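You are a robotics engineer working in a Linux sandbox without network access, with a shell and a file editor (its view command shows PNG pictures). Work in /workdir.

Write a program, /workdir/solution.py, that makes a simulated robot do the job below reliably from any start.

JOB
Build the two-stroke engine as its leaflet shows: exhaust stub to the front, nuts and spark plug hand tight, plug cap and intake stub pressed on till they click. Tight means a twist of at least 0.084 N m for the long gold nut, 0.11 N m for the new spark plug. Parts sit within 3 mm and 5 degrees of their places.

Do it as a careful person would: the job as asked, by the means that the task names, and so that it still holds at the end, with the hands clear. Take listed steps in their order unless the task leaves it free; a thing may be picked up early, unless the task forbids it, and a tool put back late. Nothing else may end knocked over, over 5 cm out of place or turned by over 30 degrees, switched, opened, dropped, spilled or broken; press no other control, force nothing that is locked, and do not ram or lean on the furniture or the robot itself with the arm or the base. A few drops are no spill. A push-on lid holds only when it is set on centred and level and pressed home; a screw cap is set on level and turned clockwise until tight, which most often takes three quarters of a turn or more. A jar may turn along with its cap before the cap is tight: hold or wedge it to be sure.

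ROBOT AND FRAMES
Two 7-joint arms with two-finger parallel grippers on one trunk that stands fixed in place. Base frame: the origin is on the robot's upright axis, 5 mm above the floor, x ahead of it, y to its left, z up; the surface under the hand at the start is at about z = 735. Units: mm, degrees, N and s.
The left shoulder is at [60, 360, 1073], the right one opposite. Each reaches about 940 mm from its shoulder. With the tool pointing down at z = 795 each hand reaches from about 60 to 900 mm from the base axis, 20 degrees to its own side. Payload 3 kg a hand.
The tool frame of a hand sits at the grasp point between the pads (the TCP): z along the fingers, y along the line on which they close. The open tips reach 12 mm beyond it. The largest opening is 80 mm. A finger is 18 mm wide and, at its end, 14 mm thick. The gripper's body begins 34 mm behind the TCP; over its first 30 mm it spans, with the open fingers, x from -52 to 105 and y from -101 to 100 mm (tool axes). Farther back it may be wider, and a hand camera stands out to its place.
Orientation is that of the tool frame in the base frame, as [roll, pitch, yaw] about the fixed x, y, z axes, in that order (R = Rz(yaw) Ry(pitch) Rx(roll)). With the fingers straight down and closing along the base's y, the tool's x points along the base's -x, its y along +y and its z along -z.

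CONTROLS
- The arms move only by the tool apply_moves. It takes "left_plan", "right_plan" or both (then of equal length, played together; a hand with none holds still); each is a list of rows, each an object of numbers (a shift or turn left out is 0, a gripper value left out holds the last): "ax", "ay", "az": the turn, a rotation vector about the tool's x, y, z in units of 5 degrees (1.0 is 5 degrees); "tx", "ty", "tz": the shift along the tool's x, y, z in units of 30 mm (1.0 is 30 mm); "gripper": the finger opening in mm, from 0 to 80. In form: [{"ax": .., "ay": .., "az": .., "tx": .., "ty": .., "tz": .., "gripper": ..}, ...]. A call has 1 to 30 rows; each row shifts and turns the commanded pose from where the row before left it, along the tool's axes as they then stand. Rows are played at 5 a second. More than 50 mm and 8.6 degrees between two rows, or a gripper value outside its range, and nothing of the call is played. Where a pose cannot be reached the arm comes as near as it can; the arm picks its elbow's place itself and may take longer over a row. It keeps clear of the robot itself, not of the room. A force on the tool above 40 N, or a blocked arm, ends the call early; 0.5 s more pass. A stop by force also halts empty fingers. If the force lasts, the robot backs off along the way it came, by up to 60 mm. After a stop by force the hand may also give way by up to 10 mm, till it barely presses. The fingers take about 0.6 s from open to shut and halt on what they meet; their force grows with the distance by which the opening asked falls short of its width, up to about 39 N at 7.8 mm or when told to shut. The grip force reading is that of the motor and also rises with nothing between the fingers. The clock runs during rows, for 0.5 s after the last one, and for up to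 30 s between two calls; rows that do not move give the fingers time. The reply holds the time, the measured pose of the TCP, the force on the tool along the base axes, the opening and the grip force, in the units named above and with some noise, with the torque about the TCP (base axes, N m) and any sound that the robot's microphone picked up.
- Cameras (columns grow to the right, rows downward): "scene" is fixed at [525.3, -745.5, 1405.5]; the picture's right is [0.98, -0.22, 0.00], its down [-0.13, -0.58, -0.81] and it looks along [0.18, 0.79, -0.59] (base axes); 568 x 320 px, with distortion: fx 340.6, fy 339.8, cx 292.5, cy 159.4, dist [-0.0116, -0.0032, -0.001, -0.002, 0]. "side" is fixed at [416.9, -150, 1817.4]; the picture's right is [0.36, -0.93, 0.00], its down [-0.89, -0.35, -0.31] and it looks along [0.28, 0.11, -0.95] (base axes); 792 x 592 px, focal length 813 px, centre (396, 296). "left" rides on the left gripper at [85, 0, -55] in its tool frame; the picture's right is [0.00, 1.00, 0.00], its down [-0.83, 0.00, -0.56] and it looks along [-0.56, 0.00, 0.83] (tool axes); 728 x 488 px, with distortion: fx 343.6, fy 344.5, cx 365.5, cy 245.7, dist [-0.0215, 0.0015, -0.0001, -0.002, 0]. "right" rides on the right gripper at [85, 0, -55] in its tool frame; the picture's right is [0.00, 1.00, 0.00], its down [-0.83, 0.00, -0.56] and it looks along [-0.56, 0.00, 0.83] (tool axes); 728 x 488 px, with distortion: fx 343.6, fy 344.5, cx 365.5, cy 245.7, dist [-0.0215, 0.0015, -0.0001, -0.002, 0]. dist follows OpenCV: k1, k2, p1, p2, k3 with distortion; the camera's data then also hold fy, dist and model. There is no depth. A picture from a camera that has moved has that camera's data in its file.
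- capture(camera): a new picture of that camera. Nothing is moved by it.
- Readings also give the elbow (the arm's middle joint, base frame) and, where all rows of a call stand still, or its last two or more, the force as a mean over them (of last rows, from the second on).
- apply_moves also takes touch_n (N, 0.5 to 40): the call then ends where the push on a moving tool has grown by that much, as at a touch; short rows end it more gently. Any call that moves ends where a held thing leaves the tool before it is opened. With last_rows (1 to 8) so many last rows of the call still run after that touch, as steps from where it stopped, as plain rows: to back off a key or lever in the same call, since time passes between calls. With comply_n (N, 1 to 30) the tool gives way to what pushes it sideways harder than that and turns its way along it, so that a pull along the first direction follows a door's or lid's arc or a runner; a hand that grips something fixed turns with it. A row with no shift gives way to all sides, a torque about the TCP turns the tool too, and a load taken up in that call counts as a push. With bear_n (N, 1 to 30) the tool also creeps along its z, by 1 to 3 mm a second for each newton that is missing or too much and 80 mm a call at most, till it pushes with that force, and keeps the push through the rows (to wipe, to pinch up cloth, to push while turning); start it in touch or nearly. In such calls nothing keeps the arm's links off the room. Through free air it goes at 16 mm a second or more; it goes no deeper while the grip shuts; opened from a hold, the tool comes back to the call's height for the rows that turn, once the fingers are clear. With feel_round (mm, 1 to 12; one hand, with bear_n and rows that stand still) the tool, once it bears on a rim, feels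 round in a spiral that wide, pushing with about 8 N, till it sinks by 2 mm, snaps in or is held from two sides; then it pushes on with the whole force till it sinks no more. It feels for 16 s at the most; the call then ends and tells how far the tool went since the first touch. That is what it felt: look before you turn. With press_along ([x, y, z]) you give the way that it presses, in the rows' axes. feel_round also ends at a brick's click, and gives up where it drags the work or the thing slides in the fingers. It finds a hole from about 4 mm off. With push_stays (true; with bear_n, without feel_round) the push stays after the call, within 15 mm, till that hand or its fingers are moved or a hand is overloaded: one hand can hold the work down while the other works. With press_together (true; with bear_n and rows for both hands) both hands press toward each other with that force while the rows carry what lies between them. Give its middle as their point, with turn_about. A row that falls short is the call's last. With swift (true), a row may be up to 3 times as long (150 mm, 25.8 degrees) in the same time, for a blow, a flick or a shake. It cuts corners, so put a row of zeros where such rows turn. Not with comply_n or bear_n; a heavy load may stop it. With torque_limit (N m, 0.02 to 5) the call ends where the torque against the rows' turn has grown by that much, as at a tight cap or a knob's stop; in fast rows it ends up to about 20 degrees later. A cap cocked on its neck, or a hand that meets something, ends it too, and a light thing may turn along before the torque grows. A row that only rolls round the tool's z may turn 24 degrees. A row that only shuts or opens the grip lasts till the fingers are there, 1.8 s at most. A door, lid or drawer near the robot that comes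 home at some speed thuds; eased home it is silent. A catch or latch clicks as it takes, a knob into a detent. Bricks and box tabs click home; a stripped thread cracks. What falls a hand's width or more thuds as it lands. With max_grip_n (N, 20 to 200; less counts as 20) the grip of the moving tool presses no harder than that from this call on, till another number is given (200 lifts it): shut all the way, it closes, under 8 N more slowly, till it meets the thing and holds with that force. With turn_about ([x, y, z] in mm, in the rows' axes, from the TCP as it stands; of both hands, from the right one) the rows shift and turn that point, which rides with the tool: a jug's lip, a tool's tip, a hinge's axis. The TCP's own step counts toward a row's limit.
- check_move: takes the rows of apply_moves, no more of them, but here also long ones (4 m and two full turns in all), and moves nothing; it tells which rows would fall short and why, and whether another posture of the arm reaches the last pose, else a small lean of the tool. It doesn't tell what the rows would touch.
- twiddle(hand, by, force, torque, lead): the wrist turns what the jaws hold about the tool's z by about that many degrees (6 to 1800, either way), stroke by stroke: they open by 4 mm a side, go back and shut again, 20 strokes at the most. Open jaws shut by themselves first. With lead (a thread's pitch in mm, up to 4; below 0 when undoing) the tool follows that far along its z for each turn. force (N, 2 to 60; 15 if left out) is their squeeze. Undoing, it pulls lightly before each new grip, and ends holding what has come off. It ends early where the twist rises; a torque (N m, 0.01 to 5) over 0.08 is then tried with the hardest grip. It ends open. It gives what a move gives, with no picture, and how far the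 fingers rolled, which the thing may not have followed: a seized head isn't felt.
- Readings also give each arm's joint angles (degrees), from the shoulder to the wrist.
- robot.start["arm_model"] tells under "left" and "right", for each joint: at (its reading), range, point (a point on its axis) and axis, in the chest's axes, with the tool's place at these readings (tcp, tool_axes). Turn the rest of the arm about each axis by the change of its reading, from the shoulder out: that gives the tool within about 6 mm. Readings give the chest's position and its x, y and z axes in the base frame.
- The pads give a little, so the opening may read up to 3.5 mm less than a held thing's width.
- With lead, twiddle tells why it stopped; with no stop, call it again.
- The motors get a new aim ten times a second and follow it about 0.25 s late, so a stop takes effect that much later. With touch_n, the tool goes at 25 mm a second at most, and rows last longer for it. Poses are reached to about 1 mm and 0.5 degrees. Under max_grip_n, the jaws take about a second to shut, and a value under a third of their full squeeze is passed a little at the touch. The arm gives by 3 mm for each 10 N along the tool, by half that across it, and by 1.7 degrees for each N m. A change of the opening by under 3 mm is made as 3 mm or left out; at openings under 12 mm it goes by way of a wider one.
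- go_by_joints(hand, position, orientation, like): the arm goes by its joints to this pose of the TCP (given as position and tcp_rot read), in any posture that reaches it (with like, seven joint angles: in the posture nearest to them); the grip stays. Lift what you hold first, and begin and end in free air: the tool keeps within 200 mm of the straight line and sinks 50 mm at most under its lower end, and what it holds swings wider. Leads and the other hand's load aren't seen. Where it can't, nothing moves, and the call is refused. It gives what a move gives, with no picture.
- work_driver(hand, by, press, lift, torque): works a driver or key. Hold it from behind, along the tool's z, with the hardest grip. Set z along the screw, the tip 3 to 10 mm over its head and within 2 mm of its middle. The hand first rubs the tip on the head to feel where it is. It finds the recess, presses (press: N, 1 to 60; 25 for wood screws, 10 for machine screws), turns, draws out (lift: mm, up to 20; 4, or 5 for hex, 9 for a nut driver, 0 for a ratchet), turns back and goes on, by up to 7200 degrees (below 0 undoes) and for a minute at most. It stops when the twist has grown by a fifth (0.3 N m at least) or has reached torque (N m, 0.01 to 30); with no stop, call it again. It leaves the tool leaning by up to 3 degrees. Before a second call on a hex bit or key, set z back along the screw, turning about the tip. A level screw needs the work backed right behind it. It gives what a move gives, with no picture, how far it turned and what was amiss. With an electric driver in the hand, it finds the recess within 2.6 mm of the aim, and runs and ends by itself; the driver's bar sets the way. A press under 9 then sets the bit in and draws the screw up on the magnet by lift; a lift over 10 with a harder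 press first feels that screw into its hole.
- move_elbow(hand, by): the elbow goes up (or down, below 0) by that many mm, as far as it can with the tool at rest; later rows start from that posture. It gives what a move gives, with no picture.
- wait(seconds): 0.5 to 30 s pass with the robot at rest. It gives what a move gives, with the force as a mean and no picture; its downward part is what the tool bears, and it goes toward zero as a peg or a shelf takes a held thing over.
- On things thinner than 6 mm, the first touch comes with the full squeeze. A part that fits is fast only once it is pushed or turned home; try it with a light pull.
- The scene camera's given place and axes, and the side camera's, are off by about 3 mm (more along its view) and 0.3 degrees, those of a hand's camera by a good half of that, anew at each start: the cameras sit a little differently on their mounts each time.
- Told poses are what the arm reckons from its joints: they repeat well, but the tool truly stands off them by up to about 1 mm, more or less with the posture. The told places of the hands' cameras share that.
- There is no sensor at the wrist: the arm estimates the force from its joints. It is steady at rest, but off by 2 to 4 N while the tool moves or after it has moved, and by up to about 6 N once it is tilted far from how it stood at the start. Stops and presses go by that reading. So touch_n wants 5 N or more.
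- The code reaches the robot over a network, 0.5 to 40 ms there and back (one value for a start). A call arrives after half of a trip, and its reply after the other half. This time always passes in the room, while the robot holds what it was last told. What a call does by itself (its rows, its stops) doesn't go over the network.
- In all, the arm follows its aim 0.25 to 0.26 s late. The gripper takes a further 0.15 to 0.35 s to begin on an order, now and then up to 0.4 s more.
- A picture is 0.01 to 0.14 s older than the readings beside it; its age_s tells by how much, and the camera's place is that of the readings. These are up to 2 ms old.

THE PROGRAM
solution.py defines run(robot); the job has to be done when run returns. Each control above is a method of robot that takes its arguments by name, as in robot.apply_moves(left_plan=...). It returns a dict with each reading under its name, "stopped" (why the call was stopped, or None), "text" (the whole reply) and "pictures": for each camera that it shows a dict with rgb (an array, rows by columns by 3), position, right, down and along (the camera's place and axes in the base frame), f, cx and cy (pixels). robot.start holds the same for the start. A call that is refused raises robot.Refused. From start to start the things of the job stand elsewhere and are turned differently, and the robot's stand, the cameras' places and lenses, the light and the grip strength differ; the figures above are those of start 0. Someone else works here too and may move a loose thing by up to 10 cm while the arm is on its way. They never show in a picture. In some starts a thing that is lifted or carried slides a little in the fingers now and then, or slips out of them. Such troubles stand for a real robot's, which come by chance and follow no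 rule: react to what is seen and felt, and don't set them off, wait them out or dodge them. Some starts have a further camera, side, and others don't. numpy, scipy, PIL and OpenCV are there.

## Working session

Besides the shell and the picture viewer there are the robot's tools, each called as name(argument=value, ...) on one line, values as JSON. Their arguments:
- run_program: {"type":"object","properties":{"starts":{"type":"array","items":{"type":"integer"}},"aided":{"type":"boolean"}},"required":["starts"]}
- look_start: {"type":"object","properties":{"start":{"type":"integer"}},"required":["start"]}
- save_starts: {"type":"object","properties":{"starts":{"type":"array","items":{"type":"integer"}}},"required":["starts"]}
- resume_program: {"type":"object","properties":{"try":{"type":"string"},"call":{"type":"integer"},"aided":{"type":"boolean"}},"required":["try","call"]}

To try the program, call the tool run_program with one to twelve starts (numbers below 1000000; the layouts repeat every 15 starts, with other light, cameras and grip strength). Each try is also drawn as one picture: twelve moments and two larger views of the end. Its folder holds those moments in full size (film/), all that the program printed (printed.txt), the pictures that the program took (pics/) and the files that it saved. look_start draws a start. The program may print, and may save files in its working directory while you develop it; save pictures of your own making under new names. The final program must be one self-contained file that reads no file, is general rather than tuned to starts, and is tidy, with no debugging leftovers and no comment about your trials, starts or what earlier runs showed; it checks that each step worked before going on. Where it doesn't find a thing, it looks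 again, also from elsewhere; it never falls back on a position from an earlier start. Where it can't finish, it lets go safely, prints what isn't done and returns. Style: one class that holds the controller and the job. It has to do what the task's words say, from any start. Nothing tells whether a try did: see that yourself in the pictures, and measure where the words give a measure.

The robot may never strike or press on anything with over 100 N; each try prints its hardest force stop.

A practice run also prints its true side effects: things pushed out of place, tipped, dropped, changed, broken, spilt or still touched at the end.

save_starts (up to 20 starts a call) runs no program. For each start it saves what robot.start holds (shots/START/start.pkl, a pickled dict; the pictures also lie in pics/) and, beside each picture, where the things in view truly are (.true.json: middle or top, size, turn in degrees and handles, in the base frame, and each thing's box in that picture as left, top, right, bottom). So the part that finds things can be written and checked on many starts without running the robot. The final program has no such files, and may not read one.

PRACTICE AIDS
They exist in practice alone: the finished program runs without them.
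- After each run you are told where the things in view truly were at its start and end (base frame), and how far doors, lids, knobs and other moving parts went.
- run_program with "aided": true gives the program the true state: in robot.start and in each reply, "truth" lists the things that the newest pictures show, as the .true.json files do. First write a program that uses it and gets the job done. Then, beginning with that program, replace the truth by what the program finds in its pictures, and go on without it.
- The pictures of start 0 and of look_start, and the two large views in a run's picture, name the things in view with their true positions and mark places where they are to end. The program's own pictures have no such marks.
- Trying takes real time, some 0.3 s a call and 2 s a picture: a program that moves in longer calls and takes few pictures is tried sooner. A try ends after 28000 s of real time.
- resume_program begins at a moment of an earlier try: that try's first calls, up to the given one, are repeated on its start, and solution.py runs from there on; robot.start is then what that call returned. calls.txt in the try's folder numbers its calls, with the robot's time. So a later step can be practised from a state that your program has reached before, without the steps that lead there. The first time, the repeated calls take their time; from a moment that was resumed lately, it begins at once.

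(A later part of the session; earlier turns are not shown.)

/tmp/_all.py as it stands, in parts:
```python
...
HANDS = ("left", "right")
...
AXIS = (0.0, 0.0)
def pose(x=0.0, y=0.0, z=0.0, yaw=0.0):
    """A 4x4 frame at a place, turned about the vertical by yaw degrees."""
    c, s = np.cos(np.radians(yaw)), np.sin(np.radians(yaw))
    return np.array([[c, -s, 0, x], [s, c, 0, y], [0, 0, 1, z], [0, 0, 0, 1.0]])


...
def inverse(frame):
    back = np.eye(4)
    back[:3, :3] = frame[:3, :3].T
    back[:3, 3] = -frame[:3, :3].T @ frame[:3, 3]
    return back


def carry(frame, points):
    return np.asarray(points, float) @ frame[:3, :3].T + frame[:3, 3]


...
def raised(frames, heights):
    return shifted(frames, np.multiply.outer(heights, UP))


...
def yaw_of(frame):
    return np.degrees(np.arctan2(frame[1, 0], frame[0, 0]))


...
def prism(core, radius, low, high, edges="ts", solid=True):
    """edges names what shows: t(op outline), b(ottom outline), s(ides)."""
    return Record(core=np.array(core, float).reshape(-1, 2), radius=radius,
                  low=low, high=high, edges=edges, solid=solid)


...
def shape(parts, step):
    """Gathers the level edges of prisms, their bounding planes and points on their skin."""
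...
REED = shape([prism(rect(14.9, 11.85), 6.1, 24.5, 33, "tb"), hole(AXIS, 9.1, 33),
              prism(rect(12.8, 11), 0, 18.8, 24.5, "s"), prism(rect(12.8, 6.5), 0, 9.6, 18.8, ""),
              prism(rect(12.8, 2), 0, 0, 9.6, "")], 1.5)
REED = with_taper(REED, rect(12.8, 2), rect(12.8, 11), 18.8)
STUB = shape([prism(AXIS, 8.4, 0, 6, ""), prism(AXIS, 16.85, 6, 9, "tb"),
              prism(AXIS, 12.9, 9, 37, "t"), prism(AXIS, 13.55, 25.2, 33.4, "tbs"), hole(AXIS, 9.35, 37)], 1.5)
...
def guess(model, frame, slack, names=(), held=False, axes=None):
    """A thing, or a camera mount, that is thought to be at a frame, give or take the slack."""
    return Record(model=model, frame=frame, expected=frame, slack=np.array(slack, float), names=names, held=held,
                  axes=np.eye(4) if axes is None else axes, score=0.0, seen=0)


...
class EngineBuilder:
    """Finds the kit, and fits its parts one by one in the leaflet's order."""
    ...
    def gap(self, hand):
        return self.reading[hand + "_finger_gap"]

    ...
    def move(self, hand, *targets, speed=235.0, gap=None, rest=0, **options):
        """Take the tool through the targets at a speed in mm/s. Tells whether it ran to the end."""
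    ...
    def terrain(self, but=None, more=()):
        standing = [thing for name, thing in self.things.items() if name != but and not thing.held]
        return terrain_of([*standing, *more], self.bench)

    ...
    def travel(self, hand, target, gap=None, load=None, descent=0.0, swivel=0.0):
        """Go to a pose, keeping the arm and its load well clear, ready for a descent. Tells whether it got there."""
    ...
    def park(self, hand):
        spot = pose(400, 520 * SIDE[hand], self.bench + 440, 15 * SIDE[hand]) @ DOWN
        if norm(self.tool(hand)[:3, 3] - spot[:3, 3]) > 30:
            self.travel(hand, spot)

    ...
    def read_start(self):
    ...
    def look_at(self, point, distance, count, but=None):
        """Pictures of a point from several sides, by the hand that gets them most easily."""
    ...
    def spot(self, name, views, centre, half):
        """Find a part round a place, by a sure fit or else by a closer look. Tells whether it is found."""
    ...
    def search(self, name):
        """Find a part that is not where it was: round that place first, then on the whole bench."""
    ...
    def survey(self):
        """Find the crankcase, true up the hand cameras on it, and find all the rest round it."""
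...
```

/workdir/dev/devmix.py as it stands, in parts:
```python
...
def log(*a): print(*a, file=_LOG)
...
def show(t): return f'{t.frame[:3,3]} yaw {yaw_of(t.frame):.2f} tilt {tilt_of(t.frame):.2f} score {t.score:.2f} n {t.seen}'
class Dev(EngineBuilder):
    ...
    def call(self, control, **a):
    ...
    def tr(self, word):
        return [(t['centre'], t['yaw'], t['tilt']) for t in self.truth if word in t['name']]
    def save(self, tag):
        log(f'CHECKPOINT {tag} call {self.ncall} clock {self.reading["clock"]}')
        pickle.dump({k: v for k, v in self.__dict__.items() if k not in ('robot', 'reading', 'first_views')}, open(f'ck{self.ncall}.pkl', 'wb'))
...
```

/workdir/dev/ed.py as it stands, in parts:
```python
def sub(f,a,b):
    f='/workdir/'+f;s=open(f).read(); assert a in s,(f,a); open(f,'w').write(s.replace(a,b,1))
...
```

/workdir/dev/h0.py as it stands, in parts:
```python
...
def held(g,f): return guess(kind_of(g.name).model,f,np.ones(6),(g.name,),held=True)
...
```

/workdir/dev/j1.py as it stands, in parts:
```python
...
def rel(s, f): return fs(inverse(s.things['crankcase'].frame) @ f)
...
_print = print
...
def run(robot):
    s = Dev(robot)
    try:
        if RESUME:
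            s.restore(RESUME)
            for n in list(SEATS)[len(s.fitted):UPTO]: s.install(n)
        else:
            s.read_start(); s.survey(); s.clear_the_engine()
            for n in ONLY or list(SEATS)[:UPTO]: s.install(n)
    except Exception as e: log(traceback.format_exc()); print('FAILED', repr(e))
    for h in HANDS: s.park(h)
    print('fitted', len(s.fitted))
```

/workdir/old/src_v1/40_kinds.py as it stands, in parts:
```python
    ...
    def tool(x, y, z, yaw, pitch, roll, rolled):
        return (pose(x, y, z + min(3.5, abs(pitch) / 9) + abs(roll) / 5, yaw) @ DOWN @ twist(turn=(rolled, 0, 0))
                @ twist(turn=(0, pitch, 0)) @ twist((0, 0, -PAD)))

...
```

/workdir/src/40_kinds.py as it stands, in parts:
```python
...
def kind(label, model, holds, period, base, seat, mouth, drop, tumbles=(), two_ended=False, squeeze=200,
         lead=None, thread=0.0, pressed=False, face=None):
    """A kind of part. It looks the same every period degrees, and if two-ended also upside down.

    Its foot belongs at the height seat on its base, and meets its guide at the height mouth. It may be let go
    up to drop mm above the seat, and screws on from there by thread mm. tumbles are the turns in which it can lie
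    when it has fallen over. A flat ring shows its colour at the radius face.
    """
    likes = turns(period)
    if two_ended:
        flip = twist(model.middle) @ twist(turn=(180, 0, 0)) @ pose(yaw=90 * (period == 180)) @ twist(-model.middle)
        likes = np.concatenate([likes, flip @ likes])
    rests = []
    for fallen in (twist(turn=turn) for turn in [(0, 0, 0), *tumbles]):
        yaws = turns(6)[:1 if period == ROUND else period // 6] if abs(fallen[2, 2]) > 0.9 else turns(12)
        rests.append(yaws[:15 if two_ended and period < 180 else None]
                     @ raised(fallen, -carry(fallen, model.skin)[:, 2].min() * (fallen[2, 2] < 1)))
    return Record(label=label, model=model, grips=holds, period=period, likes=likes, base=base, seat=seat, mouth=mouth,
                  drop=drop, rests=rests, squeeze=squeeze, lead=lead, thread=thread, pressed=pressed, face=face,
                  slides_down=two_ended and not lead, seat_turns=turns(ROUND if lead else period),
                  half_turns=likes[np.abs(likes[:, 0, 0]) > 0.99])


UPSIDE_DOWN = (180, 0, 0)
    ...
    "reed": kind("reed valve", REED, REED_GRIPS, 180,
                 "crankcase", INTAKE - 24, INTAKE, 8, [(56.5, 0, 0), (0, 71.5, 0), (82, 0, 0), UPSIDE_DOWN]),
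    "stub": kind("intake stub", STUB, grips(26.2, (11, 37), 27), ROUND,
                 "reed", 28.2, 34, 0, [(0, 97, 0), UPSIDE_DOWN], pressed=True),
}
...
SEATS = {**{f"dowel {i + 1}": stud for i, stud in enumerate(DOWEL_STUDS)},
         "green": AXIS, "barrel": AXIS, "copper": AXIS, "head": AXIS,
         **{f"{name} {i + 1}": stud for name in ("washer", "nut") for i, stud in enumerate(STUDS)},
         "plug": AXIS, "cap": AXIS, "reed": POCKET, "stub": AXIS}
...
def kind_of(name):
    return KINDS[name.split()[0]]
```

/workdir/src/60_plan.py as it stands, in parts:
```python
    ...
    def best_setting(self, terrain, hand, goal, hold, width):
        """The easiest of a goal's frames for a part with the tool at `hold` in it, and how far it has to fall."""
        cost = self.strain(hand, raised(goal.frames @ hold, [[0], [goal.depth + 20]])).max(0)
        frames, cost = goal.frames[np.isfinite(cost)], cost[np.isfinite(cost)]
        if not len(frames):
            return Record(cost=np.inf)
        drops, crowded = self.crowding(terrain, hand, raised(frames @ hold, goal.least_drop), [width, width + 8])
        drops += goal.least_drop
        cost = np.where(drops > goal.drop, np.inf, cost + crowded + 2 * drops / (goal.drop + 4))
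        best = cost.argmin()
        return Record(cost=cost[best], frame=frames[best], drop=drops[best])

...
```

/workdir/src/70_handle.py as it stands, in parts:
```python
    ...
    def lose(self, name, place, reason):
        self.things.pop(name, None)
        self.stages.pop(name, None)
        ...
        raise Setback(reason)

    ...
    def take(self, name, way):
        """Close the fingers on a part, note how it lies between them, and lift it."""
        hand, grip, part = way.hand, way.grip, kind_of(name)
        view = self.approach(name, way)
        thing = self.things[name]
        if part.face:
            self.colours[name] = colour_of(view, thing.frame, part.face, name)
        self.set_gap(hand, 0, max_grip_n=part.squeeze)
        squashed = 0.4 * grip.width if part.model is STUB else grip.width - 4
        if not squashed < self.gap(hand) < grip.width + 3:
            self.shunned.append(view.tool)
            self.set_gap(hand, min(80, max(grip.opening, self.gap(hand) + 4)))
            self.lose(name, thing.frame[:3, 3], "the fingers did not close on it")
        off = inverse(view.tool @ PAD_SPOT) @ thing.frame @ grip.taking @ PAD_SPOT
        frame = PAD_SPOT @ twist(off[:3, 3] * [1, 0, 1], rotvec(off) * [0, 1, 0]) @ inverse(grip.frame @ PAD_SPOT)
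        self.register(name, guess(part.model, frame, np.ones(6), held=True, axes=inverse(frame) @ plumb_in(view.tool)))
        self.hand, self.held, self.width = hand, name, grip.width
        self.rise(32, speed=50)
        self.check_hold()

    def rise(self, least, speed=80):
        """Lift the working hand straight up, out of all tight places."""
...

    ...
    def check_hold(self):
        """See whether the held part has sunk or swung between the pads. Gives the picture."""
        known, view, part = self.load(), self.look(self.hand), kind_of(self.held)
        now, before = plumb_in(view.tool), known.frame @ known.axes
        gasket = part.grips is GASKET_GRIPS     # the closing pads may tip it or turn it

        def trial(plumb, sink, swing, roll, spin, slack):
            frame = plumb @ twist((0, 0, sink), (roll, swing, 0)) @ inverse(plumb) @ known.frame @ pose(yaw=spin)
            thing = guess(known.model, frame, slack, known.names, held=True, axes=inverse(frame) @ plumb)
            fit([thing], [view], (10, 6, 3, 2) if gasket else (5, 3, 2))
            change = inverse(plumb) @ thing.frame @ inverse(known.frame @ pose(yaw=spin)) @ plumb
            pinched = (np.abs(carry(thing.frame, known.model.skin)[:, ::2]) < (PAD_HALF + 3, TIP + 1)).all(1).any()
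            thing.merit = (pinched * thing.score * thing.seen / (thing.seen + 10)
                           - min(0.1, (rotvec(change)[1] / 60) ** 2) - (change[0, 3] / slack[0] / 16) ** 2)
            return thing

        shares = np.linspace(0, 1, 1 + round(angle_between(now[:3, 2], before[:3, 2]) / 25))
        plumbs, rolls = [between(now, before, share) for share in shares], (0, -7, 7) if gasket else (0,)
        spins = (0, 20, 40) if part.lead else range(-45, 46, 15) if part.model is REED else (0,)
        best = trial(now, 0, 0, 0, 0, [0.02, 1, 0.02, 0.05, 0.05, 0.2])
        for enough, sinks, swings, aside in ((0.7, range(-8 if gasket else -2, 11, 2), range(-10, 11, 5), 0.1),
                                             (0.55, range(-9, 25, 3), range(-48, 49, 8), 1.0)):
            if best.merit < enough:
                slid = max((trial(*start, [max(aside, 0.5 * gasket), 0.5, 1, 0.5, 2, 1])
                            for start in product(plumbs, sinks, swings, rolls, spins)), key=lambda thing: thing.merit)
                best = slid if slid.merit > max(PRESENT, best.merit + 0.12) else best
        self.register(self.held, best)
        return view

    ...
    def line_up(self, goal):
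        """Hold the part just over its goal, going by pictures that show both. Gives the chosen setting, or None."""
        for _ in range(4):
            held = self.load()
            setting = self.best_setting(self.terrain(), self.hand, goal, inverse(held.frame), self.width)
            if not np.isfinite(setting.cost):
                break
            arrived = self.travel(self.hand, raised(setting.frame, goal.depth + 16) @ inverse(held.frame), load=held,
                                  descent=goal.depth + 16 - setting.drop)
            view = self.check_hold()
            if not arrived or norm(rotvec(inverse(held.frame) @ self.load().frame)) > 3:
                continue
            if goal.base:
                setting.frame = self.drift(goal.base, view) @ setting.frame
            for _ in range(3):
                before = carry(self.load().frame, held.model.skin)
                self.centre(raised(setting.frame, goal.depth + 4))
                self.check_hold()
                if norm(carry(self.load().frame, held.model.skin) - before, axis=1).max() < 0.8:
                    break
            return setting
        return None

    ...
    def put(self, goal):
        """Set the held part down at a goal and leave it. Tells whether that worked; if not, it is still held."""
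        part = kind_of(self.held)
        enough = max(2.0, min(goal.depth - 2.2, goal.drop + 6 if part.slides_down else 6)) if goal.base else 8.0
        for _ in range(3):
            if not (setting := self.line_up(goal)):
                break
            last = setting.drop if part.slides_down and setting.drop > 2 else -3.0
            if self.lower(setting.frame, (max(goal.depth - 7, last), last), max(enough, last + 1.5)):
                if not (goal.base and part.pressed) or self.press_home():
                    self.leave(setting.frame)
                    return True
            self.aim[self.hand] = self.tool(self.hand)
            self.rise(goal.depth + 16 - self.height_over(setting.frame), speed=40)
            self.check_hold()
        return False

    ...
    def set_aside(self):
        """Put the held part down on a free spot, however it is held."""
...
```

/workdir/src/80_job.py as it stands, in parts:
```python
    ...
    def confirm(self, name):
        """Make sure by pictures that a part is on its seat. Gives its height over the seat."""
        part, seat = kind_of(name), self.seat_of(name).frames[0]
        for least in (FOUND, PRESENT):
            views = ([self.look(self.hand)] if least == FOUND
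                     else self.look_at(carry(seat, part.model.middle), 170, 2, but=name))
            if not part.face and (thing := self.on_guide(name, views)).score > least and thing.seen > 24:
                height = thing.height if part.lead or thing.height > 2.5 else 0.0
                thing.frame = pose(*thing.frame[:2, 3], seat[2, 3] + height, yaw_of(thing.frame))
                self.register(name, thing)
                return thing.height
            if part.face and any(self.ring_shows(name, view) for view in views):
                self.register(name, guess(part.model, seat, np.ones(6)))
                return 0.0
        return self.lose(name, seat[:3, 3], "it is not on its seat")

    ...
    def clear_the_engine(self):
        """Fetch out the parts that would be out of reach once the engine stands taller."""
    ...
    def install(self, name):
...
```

```bash
cd /workdir && python3 - <<'E'
exec(open('dev/ed.py').read())
K='src/40_kinds.py';P='src/60_plan.py';H='src/70_handle.py';J='src/80_job.py'
sub(P,'frame=frames[best], drop=drops[best])','frame=frames[best], drop=drops[best], mouth=max(goal.depth, drops[best]))')
sub(H,'''            arrived = self.travel(self.hand, raised(setting.frame, goal.depth + 16) @ inverse(held.frame), load=held,
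                                  descent=goal.depth + 16 - setting.drop)''','''            arrived = self.travel(self.hand, raised(setting.frame, setting.mouth + 16) @ inverse(held.frame), load=held,
                                  descent=setting.mouth + 16 - setting.drop)''')
sub(H,'raised(setting.frame, goal.depth + 4)','raised(setting.frame, setting.mouth + 4)')
sub(H,'''        enough = max(2.0, min(goal.depth - 2.2, goal.drop + 6 if part.slides_down else 6)) if goal.base else 8.0
''','')
sub(H,'''            last = setting.drop if part.slides_down and setting.drop > 2 else -3.0
''','''            last = setting.drop if setting.drop > (2 if part.slides_down else max(part.drop, 4)) else -3.0
            enough = goal.drop + 6 if part.slides_down else 6 if part.pressed or part.lead else setting.drop + 3
            enough = max(2.0, min(goal.depth - 2.2, enough)) if goal.base else 8.0
''')
sub(H,'self.rise(goal.depth + 16 -','self.rise(setting.mouth + 16 -')
sub(H,'''        squashed = 0.4 * grip.width if part.model is STUB else grip.width - 4
        if not squashed < self.gap(hand) < grip.width + 3:''','''        if not part.gaps[0] < self.gap(hand) - grip.width < part.gaps[1]:''')
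sub(H,'hand, name, grip.width\n','hand, name, max(grip.width, self.gap(hand))\n')
sub(H,'if part.model is REED else (0,)','if part.model is REED and self.width > 44 else (0,)')
sub(K,'lead=None, thread=0.0, pressed=False, face=None):','lead=None, thread=0.0, pressed=False, face=None, gaps=(-4, 3)):')
sub(K,'''when it has fallen over. A flat ring shows its colour at the radius face.
''','''when it has fallen over. A flat ring shows its colour at the radius face. As it gives or turns in a grip, the
    fingers' opening may differ from the grip's width by gaps.
''')
sub(K,'''                  half_turns=likes''','''                  gaps=gaps, half_turns=likes''')
sub(K,'(82, 0, 0), UPSIDE_DOWN])','(82, 0, 0), UPSIDE_DOWN],\n                 gaps=(-16, 9))')
sub(K,'[(0, 97, 0), UPSIDE_DOWN], pressed=True)','[(0, 97, 0), UPSIDE_DOWN], pressed=True, gaps=(-15.5, 3))')
sub(J,'''                height = thing.height if part.lead or thing.height > 2.5 else 0.0
                thing.frame = pose(*thing.frame[:2, 3], seat[2, 3] + height, yaw_of(thing.frame))
''','''                if part.lead or thing.height <= 2.5:
                    height = seat[2, 3] + thing.height * bool(part.lead)
                    thing.frame = pose(*thing.frame[:2, 3], height, yaw_of(thing.frame))
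''')
sub(J,'tries=7','tries=9')
E
cat > dev/d2.py <<'E'

WORDS = {'head': 'finned head', 'plug': 'spark', 'cap': 'zzz', 'stub': 'zzz', 'green': 'green', 'copper': 'copper'}
def near_truth(s, n):
    known = [carry(t.frame, t.model.middle) for k, t in s.things.items() if k != n and k in SEATS] + s.gone
    return [t for t in s.tr(WORDS.get(n, kind_of(n).label.split()[-1])) if min([99] + [norm(np.array(t[0]) - k) for k in known]) > 8]
def local_search(s, n):
    place = s.missing[n]; s.save('search ' + n)
    if place is None: return EngineBuilder.search(s, n)
    views = s.look_at(np.append(place[:2], s.bench), 330, 3); T = near_truth(s, n)
    ok = s.spot(n, views, place[:2], (190, 190))
    if not T: s.call('capture', camera='scene'); T = near_truth(s, n)
    if not ok and T and np.abs(T[0][0] - place)[:2].max() > 150:
        log('FAR'); s.missing[n] = None
        with suppress(Setback): EngineBuilder.search(s, n); ok = True
    mid = carry(s.things[n].frame, kind_of(n).model.middle) if ok else None
    log('FALLEN', n, 'from', place, 'true', T, 'found', mid, ok and show(s.things[n]))
    if T and (not ok or norm(mid - T[0][0]) > 6):
        s.look_at(np.array(T[0][0]), 190, 2); log(f'CLOSE #{s.ncall}'); s.things.pop(n, None); ok = False
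        s.gone.append(np.array(T[0][0])); r = kind_of(n).model.radius
        s.things['junk ' + n] = guess(shape([prism(AXIS, float(r), -float(r), float(min(r, 20)))], 10), pose(*T[0][0]), np.ones(6))
    if not ok: raise RuntimeError('not found')
Dev.search = local_search
def dropping(s, hand, target, gap=None, load=None, **k):
    if load and s.held == s.doomed:
        s.doomed = None
        route = s.route(s.terrain(), hand, s.tool(hand), target, s.gap(hand), load)
        k = int(len(route) * s.rng.uniform(0, .9)); s.move(hand, *route[:k + 1], speed=150); s.move(hand, *route[k:k + 3], speed=120, gap=min(80, s.width + 6))
        log('DROP', s.held, rel(s, route[k])); s.move(hand, rest=10)
        EngineBuilder.lose(s, s.held, route[min(k + 1, len(route) - 1)][:3, 3], 'dropped')
    return EngineBuilder.travel(s, hand, target, gap, load, **k)
Dev.travel = dropping
_next = Dev.next_way
def next_way(s, n, *a):
    w = _next(s, n, *a); s.nones += not w
    if s.nones > 3: raise RuntimeError('no way')
    return w
Dev.next_way = next_way
_screw = EngineBuilder.screw_down
Dev.screw_down = lambda s, n: n == 'plug' and _screw(s, n)
def run(robot):
    s = Dev(robot); s.gone = []; s.doomed = None; s.nones = 0; t0 = time.time(); s.read_start(); s.survey()
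    s.rng = np.random.default_rng(int(abs(robot.start['left_position'][0]) * 10) + SEED)
    with suppress(Exception): s.clear_the_engine()
    for n in SEATS:
        if time.time() - t0 > 7000: break
        need = {'copper': 'barrel', 'head': 'barrel', 'washer': 'head', 'nut': 'head', 'plug': 'head', 'cap': 'plug', 'stub': 'reed'}.get(n.split()[0])
        if need and need not in s.fitted or n in ('washer 2', 'nut 2', 'nut 4'): continue
        s.doomed = n if s.rng.uniform() < (.4 if n in ('barrel', 'head') else 1) else None; s.nones = 0
        try:
            s.install(n); log('RESULT ok', n, near_truth(s, n))
        except Exception as e:
            log('RESULT fail', n, repr(e) if isinstance(e, (Setback, RuntimeError)) else traceback.format_exc())
            with suppress(Exception):
                if s.held: s.set_aside()
    for h in HANDS: s.park(h)
def print(*a, **k):
    _print(*(() if k else ('PRINT',)), *a, file=_LOG)
SEED = 0
E
dev/mk.sh dev/devmix.py dev/opt.py dev/j1.py dev/d2.py; export OMP_NUM_THREADS=1; sed -i "s/^    s.clear_the_engine()/    s.things['reed'].model=REED;s.clear_the_engine()/" dev/p2.py; (timeout 570 python3 dev/p2.py 10 0 7 > /tmp/a.txt 2>&1 & timeout 570 python3 dev/p2.py 3 12 9 5 > /tmp/b.txt 2>&1; wait); cat /tmp/a.txt /tmp/b.txt
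```

```text
2078 solution.py
10:
    reed R c17 tilt34 m[13, 12] turn96 swivel42 q5=58 bend28 span710 w36 open52 roll-12 bite1.0 32s reed->bench tilt 0
    dowel 1 L c13 tilt45 m[11, 13] turn111 swivel0 q5=48 bend71 span714 w10.5 open20 roll-0 bite1.1 34s
    dowel 2 L c40 tilt35 m[7, 2] turn-112 swivel-65 q5=83 bend32 span701 w10.5 open80 roll4 bite0.5 65s dowel 2->bench tilt 0 | 71s
0:
    reed L c25 tilt29 m[7, 6] turn85 swivel-10 q5=21 bend62 span717 w42 open58 roll-20 bite1.0 48s reed->bench tilt 0
    dowel 2 R c17 tilt11 m[13, 9] turn71 swivel15 q5=7 bend71 span715 w10.5 open25 roll2 bite0.5 70s dowel 2->bench tilt 0 | 76s
7:
    reed L c11 tilt24 m[13, 13] turn63 swivel0 q5=9 bend81 span698 w36 open48 roll-0 bite1.0 7s reed->bench tilt 0 | 8s
3:
    reed R c13 tilt30 m[13, 11] turn70 swivel5 q5=44 bend21 span660 w42 open55 roll-3 bite1.0 36s reed->bench tilt 0
    dowel 1 R c19 tilt28 m[10, 7] turn89 swivel17 q5=10 bend76 span717 w10.5 open23 roll-9 bite0.8 58s dowel 1->bench tilt 0
    copper L c12 tilt35 m[13, 13] turn-138 swivel0 q5=2 bend15 span698 w64 open76 roll0 bite1.0 60s | 64s
12:
    reed L c11 tilt24 m[13, 13] turn67 swivel0 q5=10 bend81 span697 w36 open48 roll0 bite1.0 1s reed->bench tilt 0 | 7s
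9:
    reed L c8 tilt12 m[13, 13] turn78 swivel0 q5=13 bend19 span532 w42 open54 roll-0 bite0.9 6s reed->bench tilt 0 | 7s
5:
    dowel 1 L c15 tilt17 m[3, 6] turn77 swivel0 q5=19 bend64 span710 w10.5 open20 roll-12 bite0.6 1s
    dowel 2 L c10 tilt12 m[2, 8] turn69 swivel0 q5=6 bend75 span714 w10.5 open20 roll0 bite1.0 2s
    reed R c8 tilt0 m[13, 13] turn-52 swivel0 q5=0 bend36 span571 w42 open54 roll0 bite0.9 7s reed->bench tilt 0
    reed R c6 tilt45 m[13, 13] turn6 swivel0 q5=57 bend58 span625 w36 open48 roll0 bite1.0 8s | 8s
```

run_program(starts=[130,0,1,3,4,5,6,7,8,9,13,14], aided=true)

```text
start 130: the program did not end by itself; ended at 636 s after 276 calls; force stops 0; side effects: none; picture: runs/033_start130/film.png
truly, at the start (base frame, mm): green base gasket middle [580.0, 348.0, 756.0], turned -82.0 degrees; copper head gasket middle [689.0, 363.0, 756.0], turned -82.0 degrees; finned cylinder barrel middle [553.0, 180.0, 770.0], turned -44.0 degrees; small finned head middle [715.0, 217.0, 752.0], turned 122.0 degrees; hollow dowel middle [788.0, 66.0, 747.0], turned 26.0 degrees; hollow dowel middle [851.0, 38.0, 747.0], turned -85.0 degrees; thick black washer middle [770.0, -179.0, 764.0], turned -83.0 degrees; thick black washer middle [776.0, -229.0, 764.0], turned -83.0 degrees; thick black washer middle [782.0, -278.0, 764.0], turned -83.0 degrees; thick black washer middle [789.0, -328.0, 764.0], turned -83.0 degrees; reed valve middle [868.0, -22.0, 756.0], turned -165.0 degrees; long gold nut middle [718.0, -185.0, 762.0], turned -83.0 degrees; long gold nut middle [725.0, -235.0, 762.0], turned -83.0 degrees; long gold nut middle [731.0, -285.0, 762.0], turned -83.0 degrees; long gold nut middle [737.0, -334.0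, 762.0], turned -83.0 degrees; new spark plug middle [842.0, -271.0, 778.0], turned -83.0 degrees
truly, at the end (base frame, mm): green base gasket middle [623.0, 253.0, 740.0], turned -112.0 degrees; copper head gasket middle [689.0, 363.0, 756.0], turned -82.0 degrees; finned cylinder barrel middle [553.0, 180.0, 770.0], turned -44.0 degrees; small finned head middle [715.0, 217.0, 752.0], turned 122.0 degrees; hollow dowel middle [635.0, -55.0, 744.0], turned 58.0 degrees; hollow dowel middle [772.0, 190.0, 744.0], turned 36.0 degrees; thick black washer middle [770.0, -179.0, 764.0], turned -83.0 degrees; thick black washer middle [776.0, -229.0, 764.0], turned -83.0 degrees; thick black washer middle [782.0, -278.0, 764.0], turned -83.0 degrees; thick black washer middle [789.0, -328.0, 764.0], turned -83.0 degrees; reed valve middle [569.0, -137.0, 756.0], turned 30.0 degrees; long gold nut middle [718.0, -185.0, 762.0], turned -83.0 degrees; long gold nut middle [725.0, -235.0, 762.0], turned -83.0 degrees; long gold nut middle [731.0, -285.0, 762.0], turned -83.0 degrees; long gold nut middle [737.0, -334.0, 762.0], turned -83.0 degrees; new spark plug middle [842.0, -271.0, 778.0], turned -83.0 degrees

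start 0: the program ran to its end; ended at 1225 s after 606 calls; force stops 3, the hardest at 54 N; side effects: none; picture: runs/033_start0/film.png
truly, at the start (base frame, mm): green base gasket middle [594.0, 343.0, 752.0], turned -70.0 degrees; copper head gasket middle [698.0, 380.0, 752.0], turned -70.0 degrees; finned cylinder barrel middle [515.0, 138.0, 766.0], turned 10.0 degrees; small finned head middle [654.0, 212.0, 748.0], turned -102.0 degrees; hollow dowel middle [782.0, 155.0, 743.0], turned 56.0 degrees; hollow dowel middle [763.0, -50.0, 743.0], turned 81.0 degrees; thick black washer middle [719.0, -180.0, 760.0], turned -78.0 degrees; thick black washer middle [730.0, -229.0, 760.0], turned -78.0 degrees; thick black washer middle [740.0, -278.0, 760.0], turned -78.0 degrees; thick black washer middle [751.0, -327.0, 760.0], turned -78.0 degrees; reed valve middle [804.0, 37.0, 752.0], turned -60.0 degrees; long gold nut middle [668.0, -191.0, 758.0], turned -78.0 degrees; long gold nut middle [679.0, -240.0, 758.0], turned -78.0 degrees; long gold nut middle [689.0, -289.0, 758.0], turned -78.0 degrees; long gold nut middle [700.0, -338.0, 758.0], turned -78.0 degrees; new spark plug middle [799.0, -265.0, 774.0], turned -78.0 degrees
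truly, at the end (base frame, mm): green base gasket middle [672.0, 42.0, 844.0], turned -81.0 degrees; copper head gasket middle [698.0, 380.0, 752.0], turned -70.0 degrees; finned cylinder barrel middle [516.0, -53.0, 766.0], turned -62.0 degrees; small finned head middle [654.0, 212.0, 748.0], turned -103.0 degrees; hollow dowel middle [704.0, 20.0, 830.0], turned 137.0 degrees; hollow dowel middle [640.0, 66.0, 830.0], turned 77.0 degrees; thick black washer middle [719.0, -180.0, 760.0], turned -78.0 degrees; thick black washer middle [730.0, -229.0, 760.0], turned -78.0 degrees; thick black washer middle [740.0, -278.0, 760.0], turned -78.0 degrees; thick black washer middle [751.0, -327.0, 760.0], turned -78.0 degrees; reed valve middle [405.0, 8.0, 746.0], turned -152.0 degrees; long gold nut middle [668.0, -191.0, 758.0], turned -78.0 degrees; long gold nut middle [679.0, -240.0, 758.0], turned -78.0 degrees; long gold nut middle [689.0, -289.0, 758.0], turned -78.0 degrees; long gold nut middle [700.0, -338.0, 758.0], turned -78.0 degrees; new spark plug middle [799.0, -265.0, 774.0], turned -78.0 degrees

start 1: the program ran to its end; ended at 1511 s after 838 calls; force stops 0; side effects: none; picture: runs/033_start1/film.png
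truly, at the start (base frame, mm): green base gasket middle [508.0, 292.0, 747.0], turned -76.0 degrees; copper head gasket middle [614.0, 319.0, 747.0], turned -76.0 degrees; finned cylinder barrel middle [802.0, -56.0, 761.0], turned -16.0 degrees; small finned head middle [747.0, 176.0, 743.0], turned -92.0 degrees; hollow dowel middle [944.0, -315.0, 738.0], turned 164.0 degrees; hollow dowel middle [836.0, -405.0, 738.0], turned -125.0 degrees; thick black washer middle [715.0, -199.0, 755.0], turned -76.0 degrees; thick black washer middle [727.0, -247.0, 755.0], turned -76.0 degrees; thick black washer middle [738.0, -296.0, 755.0], turned -76.0 degrees; thick black washer middle [750.0, -344.0, 755.0], turned -76.0 degrees; reed valve middle [480.0, -157.0, 747.0], turned -177.0 degrees; long gold nut middle [664.0, -211.0, 753.0], turned -76.0 degrees; long gold nut middle [676.0, -260.0, 753.0], turned -76.0 degrees; long gold nut middle [688.0, -308.0, 753.0], turned -76.0 degrees; long gold nut middle [700.0, -357.0, 753.0], turned -76.0 degrees; new spark plug middle [797.0, -282.0, 770.0], turned -76.0 degrees
truly, at the end (base frame, mm):

start 3: the program ran to its end; ended at 1006 s after 530 calls; force stops 1, the hardest at 40 N; side effects: none; picture: runs/033_start3/film.png
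truly, at the start (base frame, mm): green base gasket middle [813.0, 275.0, 764.0], turned -98.0 degrees; copper head gasket middle [922.0, 260.0, 764.0], turned -98.0 degrees; finned cylinder barrel middle [524.0, 114.0, 778.0], turned 118.0 degrees; small finned head middle [764.0, 159.0, 760.0], turned -80.0 degrees; hollow dowel middle [751.0, -31.0, 755.0], turned 75.0 degrees; hollow dowel middle [537.0, -33.0, 755.0], turned 10.0 degrees; thick black washer middle [535.0, -197.0, 772.0], turned -97.0 degrees; thick black washer middle [530.0, -246.0, 772.0], turned -97.0 degrees; thick black washer middle [524.0, -296.0, 772.0], turned -97.0 degrees; thick black washer middle [518.0, -346.0, 772.0], turned -97.0 degrees; reed valve middle [829.0, -116.0, 764.0], turned -110.0 degrees; long gold nut middle [484.0, -191.0, 770.0], turned -96.0 degrees; long gold nut middle [478.0, -240.0, 770.0], turned -97.0 degrees; long gold nut middle [472.0, -290.0, 770.0], turned -97.0 degrees; long gold nut middle [466.0, -340.0, 770.0], turned -97.0 degrees; new spark plug middle [583.0, -303.0, 787.0], turned -97.0 degrees
truly, at the end (base frame, mm):

start 4: the program ran to its end; ended at 2837 s after 1602 calls; force stops 1, the hardest at 42 N; side effects: none; picture: runs/033_start4/film.png
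truly, at the start (base frame, mm): green base gasket middle [737.0, 361.0, 751.0], turned -92.0 degrees; copper head gasket middle [847.0, 357.0, 751.0], turned -92.0 degrees; finned cylinder barrel middle [441.0, 60.0, 766.0], turned -67.0 degrees; small finned head middle [751.0, 224.0, 748.0], turned 167.0 degrees; hollow dowel middle [598.0, -367.0, 742.0], turned -87.0 degrees; hollow dowel middle [778.0, -396.0, 742.0], turned 44.0 degrees; thick black washer middle [645.0, -150.0, 759.0], turned -106.0 degrees; thick black washer middle [631.0, -198.0, 759.0], turned -106.0 degrees; thick black washer middle [617.0, -246.0, 759.0], turned -106.0 degrees; thick black washer middle [604.0, -294.0, 759.0], turned -106.0 degrees; reed valve middle [781.0, -26.0, 751.0], turned 92.0 degrees; long gold nut middle [595.0, -135.0, 758.0], turned -106.0 degrees; long gold nut middle [581.0, -184.0, 758.0], turned -106.0 degrees; long gold nut middle [567.0, -232.0, 758.0], turned -106.0 degrees; long gold nut middle [554.0, -280.0, 758.0], turned -106.0 degrees; new spark plug middle [675.0, -262.0, 774.0], turned -106.0 degrees
truly, at the end (base frame, mm): green base gasket middle [666.0, 53.0, 827.0], turned -101.0 degrees; copper head gasket middle [666.0, 53.0, 891.0], turned 169.0 degrees; finned cylinder barrel middle [657.0, 54.0, 859.0], turned -101.0 degrees; small finned head middle [666.0, 52.0, 905.0], turned -102.0 degrees; hollow dowel middle [688.0, 20.0, 829.0], turned -49.0 degrees; hollow dowel middle [644.0, 85.0, 829.0], turned 104.0 degrees; thick black washer middle [699.0, 74.0, 919.0], turned -85.0 degrees; thick black washer middle [631.0, -198.0, 759.0], turned -106.0 degrees; thick black washer middle [688.0, 19.0, 919.0], turned -87.0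 degrees; thick black washer middle [644.0, 85.0, 919.0], turned -106.0 degrees; reed valve middle [651.0, -28.0, 797.0], turned -101.0 degrees; long gold nut middle [699.0, 74.0, 935.0], turned -132.0 degrees; long gold nut middle [581.0, -184.0, 758.0], turned -106.0 degrees; long gold nut middle [688.0, 19.0, 935.0], turned -72.0 degrees; long gold nut middle [554.0, -280.0, 758.0], turned -106.0 degrees; new spark plug middle [666.0, 52.0, 938.0], turned -61.0 degrees

start 5: the program ran to its end; ended at 2281 s after 1200 calls; force stops 0; side effects: none; picture: runs/033_start5/film.png
truly, at the start (base frame, mm): green base gasket middle [630.0, 527.0, 764.0], turned -91.0 degrees; copper head gasket middle [740.0, 526.0, 764.0], turned -91.0 degrees; finned cylinder barrel middle [730.0, 396.0, 778.0], turned 89.0 degrees; small finned head middle [499.0, 226.0, 760.0], turned 70.0 degrees; hollow dowel middle [819.0, 152.0, 755.0], turned -17.0 degrees; hollow dowel middle [796.0, 194.0, 755.0], turned -142.0 degrees; thick black washer middle [637.0, -36.0, 772.0], turned -87.0 degrees; thick black washer middle [640.0, -86.0, 772.0], turned -87.0 degrees; thick black washer middle [643.0, -136.0, 772.0], turned -87.0 degrees; thick black washer middle [646.0, -186.0, 772.0], turned -87.0 degrees; reed valve middle [526.0, 97.0, 764.0], turned 128.0 degrees; long gold nut middle [585.0, -39.0, 770.0], turned -87.0 degrees; long gold nut middle [588.0, -89.0, 770.0], turned -87.0 degrees; long gold nut middle [591.0, -139.0, 770.0], turned -87.0 degrees; long gold nut middle [594.0, -189.0, 770.0], turned -87.0 degrees; new spark plug middle [703.0, -133.0, 786.0], turned -87.0 degrees
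truly, at the end (base frame, mm): green base gasket middle [659.0, 188.0, 840.0], turned -86.0 degrees; copper head gasket middle [659.0, 188.0, 903.0], turned -87.0 degrees; finned cylinder barrel middle [650.0, 187.0, 872.0], turned -87.0 degrees; small finned head middle [659.0, 188.0, 917.0], turned 92.0 degrees; hollow dowel middle [629.0, 214.0, 842.0], turned -78.0 degrees; hollow dowel middle [689.0, 162.0, 843.0], turned 101.0 degrees; thick black washer middle [685.0, 217.0, 932.0], turned -98.0 degrees; thick black washer middle [640.0, -86.0, 772.0], turned -87.0 degrees; thick black washer middle [688.0, 161.0, 932.0], turned -96.0 degrees; thick black washer middle [629.0, 214.0, 932.0], turned -95.0 degrees; reed valve middle [664.0, 106.0, 810.0], turned -86.0 degrees; long gold nut middle [685.0, 218.0, 948.0], turned -57.0 degrees; long gold nut middle [588.0, -89.0, 770.0], turned -87.0 degrees; long gold nut middle [625.0, 112.0, 764.0], turned -60.0 degrees; long gold nut middle [594.0, -189.0, 770.0], turned -87.0 degrees; new spark plug middle [659.0, 188.0, 951.0], turned -51.0 degrees

start 6: the program ran to its end; ended at 1175 s after 622 calls; force stops 1, the hardest at 44 N; side effects: none; picture: runs/033_start6/film.png
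truly, at the start (base frame, mm): green base gasket middle [598.0, 447.0, 761.0], turned -81.0 degrees; copper head gasket middle [707.0, 464.0, 761.0], turned -81.0 degrees; finned cylinder barrel middle [753.0, 184.0, 776.0], turned 115.0 degrees; small finned head middle [614.0, 320.0, 758.0], turned -66.0 degrees; hollow dowel middle [636.0, -287.0, 752.0], turned 61.0 degrees; hollow dowel middle [524.0, 100.0, 752.0], turned 124.0 degrees; thick black washer middle [590.0, -43.0, 769.0], turned -85.0 degrees; thick black washer middle [594.0, -93.0, 769.0], turned -85.0 degrees; thick black washer middle [598.0, -143.0, 769.0], turned -85.0 degrees; thick black washer middle [602.0, -193.0, 769.0], turned -85.0 degrees; reed valve middle [821.0, -122.0, 761.0], turned -126.0 degrees; long gold nut middle [538.0, -47.0, 768.0], turned -85.0 degrees; long gold nut middle [542.0, -97.0, 768.0], turned -85.0 degrees; long gold nut middle [546.0, -147.0, 768.0], turned -85.0 degrees; long gold nut middle [551.0, -197.0, 768.0], turned -85.0 degrees; new spark plug middle [658.0, -138.0, 784.0], turned -85.0 degrees
truly, at the end (base frame, mm): green base gasket middle [631.0, 149.0, 878.0], turned 68.0 degrees; copper head gasket middle [707.0, 464.0, 761.0], turned -81.0 degrees; finned cylinder barrel middle [832.0, 178.0, 790.0], turned 105.0 degrees; small finned head middle [614.0, 320.0, 758.0], turned -66.0 degrees; hollow dowel middle [661.0, 124.0, 839.0], turned 74.0 degrees; hollow dowel middle [596.0, 170.0, 839.0], turned 164.0 degrees; thick black washer middle [590.0, -43.0, 769.0], turned -85.0 degrees; thick black washer middle [594.0, -93.0, 769.0], turned -85.0 degrees; thick black washer middle [598.0, -143.0, 769.0], turned -85.0 degrees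; thick black washer middle [602.0, -193.0, 769.0], turned -85.0 degrees; reed valve middle [643.0, 65.0, 807.0], turned -80.0 degrees; long gold nut middle [538.0, -47.0, 768.0], turned -85.0 degrees; long gold nut middle [542.0, -97.0, 768.0], turned -85.0 degrees; long gold nut middle [546.0, -147.0, 768.0], turned -85.0 degrees; long gold nut middle [550.0, -197.0, 768.0], turned -85.0 degrees; new spark plug middle [658.0, -138.0, 784.0], turned -85.0 degrees

start 7: the program ran to its end; ended at 1186 s after 672 calls; force stops 0; side effects: none; picture: runs/033_start7/film.png
truly, at the start (base frame, mm): green base gasket middle [566.0, 525.0, 750.0], turned -76.0 degrees; copper head gasket middle [673.0, 552.0, 750.0], turned -76.0 degrees; finned cylinder barrel middle [359.0, 296.0, 764.0], turned 155.0 degrees; small finned head middle [687.0, 384.0, 746.0], turned 69.0 degrees; hollow dowel middle [784.0, 168.0, 741.0], turned -154.0 degrees; hollow dowel middle [812.0, 97.0, 741.0], turned 101.0 degrees; thick black washer middle [628.0, 17.0, 758.0], turned -93.0 degrees; thick black washer middle [625.0, -33.0, 758.0], turned -93.0 degrees; thick black washer middle [623.0, -83.0, 758.0], turned -93.0 degrees; thick black washer middle [620.0, -133.0, 758.0], turned -93.0 degrees; reed valve middle [750.0, 274.0, 750.0], turned 17.0 degrees; long gold nut middle [576.0, 20.0, 756.0], turned -93.0 degrees; long gold nut middle [573.0, -30.0, 756.0], turned -93.0 degrees; long gold nut middle [571.0, -80.0, 756.0], turned -93.0 degrees; long gold nut middle [568.0, -130.0, 756.0], turned -93.0 degrees; new spark plug middle [682.0, -86.0, 773.0], turned -93.0 degrees
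truly, at the end (base frame, mm): green base gasket middle [620.0, 209.0, 826.0], turned -77.0 degrees; copper head gasket middle [673.0, 552.0, 750.0], turned -76.0 degrees; finned cylinder barrel middle [407.0, 79.0, 764.0], turned 36.0 degrees; small finned head middle [687.0, 384.0, 746.0], turned 69.0 degrees; hollow dowel middle [586.0, 229.0, 828.0], turned -161.0 degrees; hollow dowel middle [653.0, 187.0, 828.0], turned 39.0 degrees; thick black washer middle [628.0, 17.0, 758.0], turned -93.0 degrees; thick black washer middle [625.0, -33.0, 758.0], turned -93.0 degrees; thick black washer middle [623.0, -83.0, 758.0], turned -93.0 degrees; thick black washer middle [620.0, -133.0, 758.0], turned -93.0 degrees; reed valve middle [638.0, 128.0, 796.0], turned 102.0 degrees; long gold nut middle [576.0, 20.0, 756.0], turned -93.0 degrees; long gold nut middle [573.0, -30.0, 756.0], turned -93.0 degrees; long gold nut middle [571.0, -80.0, 756.0], turned -93.0 degrees; long gold nut middle [568.0, -130.0, 756.0], turned -93.0 degrees; new spark plug middle [682.0, -86.0, 773.0], turned -93.0 degrees

start 8: the program ran to its end; ended at 4049 s after 2075 calls; force stops 0; side effects: none; picture: runs/033_start8/film.png
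truly, at the start (base frame, mm): green base gasket middle [520.0, 569.0, 764.0], turned -69.0 degrees; copper head gasket middle [623.0, 609.0, 764.0], turned -69.0 degrees; finned cylinder barrel middle [482.0, 413.0, 779.0], turned -5.0 degrees; small finned head middle [635.0, 455.0, 761.0], turned -86.0 degrees; hollow dowel middle [829.0, 212.0, 755.0], turned -89.0 degrees; hollow dowel middle [504.0, 241.0, 755.0], turned 112.0 degrees; thick black washer middle [680.0, 78.0, 772.0], turned -73.0 degrees; thick black washer middle [694.0, 30.0, 772.0], turned -73.0 degrees; thick black washer middle [709.0, -18.0, 772.0], turned -73.0 degrees; thick black washer middle [724.0, -65.0, 772.0], turned -73.0 degrees; reed valve middle [538.0, -4.0, 764.0], turned -79.0 degrees; long gold nut middle [630.0, 63.0, 771.0], turned -73.0 degrees; long gold nut middle [645.0, 15.0, 771.0], turned -73.0 degrees; long gold nut middle [659.0, -33.0, 771.0], turned -73.0 degrees; long gold nut middle [674.0, -81.0, 771.0], turned -73.0 degrees; new spark plug middle [766.0, 0.0, 787.0], turned -73.0 degrees
truly, at the end (base frame, mm): green base gasket middle [643.0, 267.0, 840.0], turned -77.0 degrees; copper head gasket middle [643.0, 267.0, 904.0], turned -167.0 degrees; finned cylinder barrel middle [634.0, 265.0, 872.0], turned -77.0 degrees; small finned head middle [643.0, 267.0, 918.0], turned -77.0 degrees; hollow dowel middle [609.0, 288.0, 842.0], turned -114.0 degrees; hollow dowel middle [677.0, 247.0, 842.0], turned -116.0 degrees; thick black washer middle [664.0, 301.0, 932.0], turned -118.0 degrees; thick black washer middle [692.0, 31.0, 772.0], turned -73.0 degrees; thick black washer middle [676.0, 247.0, 932.0], turned 62.0 degrees; thick black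 washer middle [610.0, 289.0, 932.0], turned -131.0 degrees; reed valve middle [662.0, 188.0, 810.0], turned -77.0 degrees; long gold nut middle [664.0, 301.0, 948.0], turned 13.0 degrees; long gold nut middle [642.0, 16.0, 771.0], turned -73.0 degrees; long gold nut middle [677.0, 247.0, 948.0], turned -47.0 degrees; long gold nut middle [672.0, -80.0, 771.0], turned -73.0 degrees; new spark plug middle [450.0, 312.0, 758.0], turned -132.0 degrees

start 9: the program ran to its end; ended at 1986 s after 1068 calls; force stops 0; side effects: none; picture: runs/033_start9/film.png
truly, at the start (base frame, mm): green base gasket middle [598.0, 283.0, 766.0], turned -71.0 degrees; copper head gasket middle [702.0, 318.0, 766.0], turned -71.0 degrees; finned cylinder barrel middle [784.0, 69.0, 780.0], turned -136.0 degrees; small finned head middle [521.0, 125.0, 762.0], turned 34.0 degrees; hollow dowel middle [534.0, -112.0, 757.0], turned 146.0 degrees; hollow dowel middle [541.0, -141.0, 757.0], turned 152.0 degrees; thick black washer middle [672.0, -192.0, 774.0], turned -81.0 degrees; thick black washer middle [680.0, -241.0, 774.0], turned -81.0 degrees; thick black washer middle [688.0, -290.0, 774.0], turned -81.0 degrees; thick black washer middle [697.0, -339.0, 774.0], turned -81.0 degrees; reed valve middle [556.0, -57.0, 766.0], turned 71.0 degrees; long gold nut middle [621.0, -200.0, 772.0], turned -80.0 degrees; long gold nut middle [629.0, -249.0, 772.0], turned -81.0 degrees; long gold nut middle [637.0, -299.0, 772.0], turned -81.0 degrees; long gold nut middle [645.0, -348.0, 772.0], turned -81.0 degrees; new spark plug middle [747.0, -280.0, 789.0], turned -81.0 degrees
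truly, at the end (base frame, mm): green base gasket middle [670.0, -2.0, 842.0], turned -88.0 degrees; finned cylinder barrel middle [660.0, -2.0, 874.0], turned -88.0 degrees; small finned head middle [670.0, -2.0, 919.0], turned 91.0 degrees; hollow dowel middle [641.0, 25.0, 844.0], turned 159.0 degrees; hollow dowel middle [699.0, -29.0, 845.0], turned 147.0 degrees; thick black washer middle [697.0, 26.0, 934.0], turned -90.0 degrees; thick black washer middle [679.0, -243.0, 774.0], turned -81.0 degrees; thick black washer middle [699.0, -29.0, 934.0], turned -54.0 degrees; thick black washer middle [536.0, -52.0, 751.0], turned -74.0 degrees; reed valve middle [672.0, -85.0, 812.0], turned -88.0 degrees; long gold nut middle [697.0, 27.0, 950.0], turned -74.0 degrees; long gold nut middle [628.0, -251.0, 772.0], turned -81.0 degrees; long gold nut middle [698.0, -29.0, 950.0], turned -73.0 degrees; long gold nut middle [645.0, -350.0, 772.0], turned -80.0 degrees; new spark plug middle [670.0, -2.0, 953.0], turned -35.0 degrees; red plug cap middle [670.0, -2.0, 978.0], turned 48.0 degrees

start 13: the program ran to its end; ended at 1785 s after 907 calls; force stops 0; side effects: none; picture: runs/033_start13/film.png
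truly, at the start (base frame, mm): green base gasket middle [811.0, 339.0, 765.0], turned -107.0 degrees; copper head gasket middle [916.0, 306.0, 765.0], turned -107.0 degrees; finned cylinder barrel middle [513.0, 217.0, 779.0], turned -71.0 degrees; small finned head middle [701.0, 199.0, 761.0], turned 124.0 degrees; hollow dowel middle [490.0, -173.0, 756.0], turned 31.0 degrees; hollow dowel middle [750.0, -409.0, 756.0], turned 25.0 degrees; thick black washer middle [636.0, -174.0, 773.0], turned -100.0 degrees; thick black washer middle [627.0, -223.0, 773.0], turned -100.0 degrees; thick black washer middle [618.0, -272.0, 773.0], turned -100.0 degrees; thick black washer middle [609.0, -322.0, 773.0], turned -100.0 degrees; reed valve middle [840.0, -346.0, 765.0], turned 108.0 degrees; long gold nut middle [585.0, -164.0, 771.0], turned -100.0 degrees; long gold nut middle [576.0, -214.0, 771.0], turned -100.0 degrees; long gold nut middle [567.0, -263.0, 771.0], turned -100.0 degrees; long gold nut middle [558.0, -312.0, 771.0], turned -100.0 degrees; new spark plug middle [677.0, -283.0, 788.0], turned -100.0 degrees
truly, at the end (base frame, mm):

start 14: the program did not end by itself; ended at 1035 s after 550 calls; force stops 0; side effects: none; picture: runs/033_start14/film.png
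truly, at the start (base frame, mm): green base gasket middle [579.0, 506.0, 759.0], turned -81.0 degrees; copper head gasket middle [688.0, 524.0, 759.0], turned -81.0 degrees; finned cylinder barrel middle [397.0, 303.0, 773.0], turned 134.0 degrees; small finned head middle [669.0, 387.0, 755.0], turned -167.0 degrees; hollow dowel middle [533.0, -100.0, 750.0], turned -158.0 degrees; hollow dowel middle [568.0, 37.0, 747.0], turned 113.0 degrees; thick black washer middle [657.0, -30.0, 767.0], turned -90.0 degrees; thick black washer middle [657.0, -80.0, 767.0], turned -90.0 degrees; thick black washer middle [657.0, -130.0, 767.0], turned -90.0 degrees; thick black washer middle [657.0, -180.0, 767.0], turned -90.0 degrees; reed valve middle [501.0, 121.0, 759.0], turned 81.0 degrees; long gold nut middle [605.0, -30.0, 765.0], turned -90.0 degrees; long gold nut middle [605.0, -80.0, 765.0], turned -90.0 degrees; long gold nut middle [605.0, -130.0, 765.0], turned -90.0 degrees; long gold nut middle [605.0, -180.0, 765.0], turned -90.0 degrees; new spark plug middle [717.0, -130.0, 781.0], turned -90.0 degrees
truly, at the end (base frame, mm): green base gasket middle [616.0, 171.0, 835.0], turned -79.0 degrees; copper head gasket middle [616.0, 171.0, 898.0], turned -80.0 degrees; finned cylinder barrel middle [606.0, 169.0, 867.0], turned -79.0 degrees; small finned head middle [586.0, 193.0, 912.0], turned -75.0 degrees; hollow dowel middle [649.0, 148.0, 837.0], turned -101.0 degrees; hollow dowel middle [491.0, 26.0, 747.0], turned 73.0 degrees; thick black washer middle [657.0, -30.0, 767.0], turned -90.0 degrees; thick black washer middle [657.0, -80.0, 767.0], turned -90.0 degrees; thick black washer middle [657.0, -130.0, 767.0], turned -90.0 degrees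; thick black washer middle [657.0, -180.0, 767.0], turned -90.0 degrees; reed valve middle [339.0, 91.0, 753.0], turned -105.0 degrees; long gold nut middle [605.0, -30.0, 765.0], turned -90.0 degrees; long gold nut middle [605.0, -80.0, 765.0], turned -90.0 degrees; long gold nut middle [605.0, -130.0, 765.0], turned -90.0 degrees; long gold nut middle [605.0, -180.0, 765.0], turned -90.0 degrees; new spark plug middle [717.0, -130.0, 781.0], turned -90.0 degrees
```

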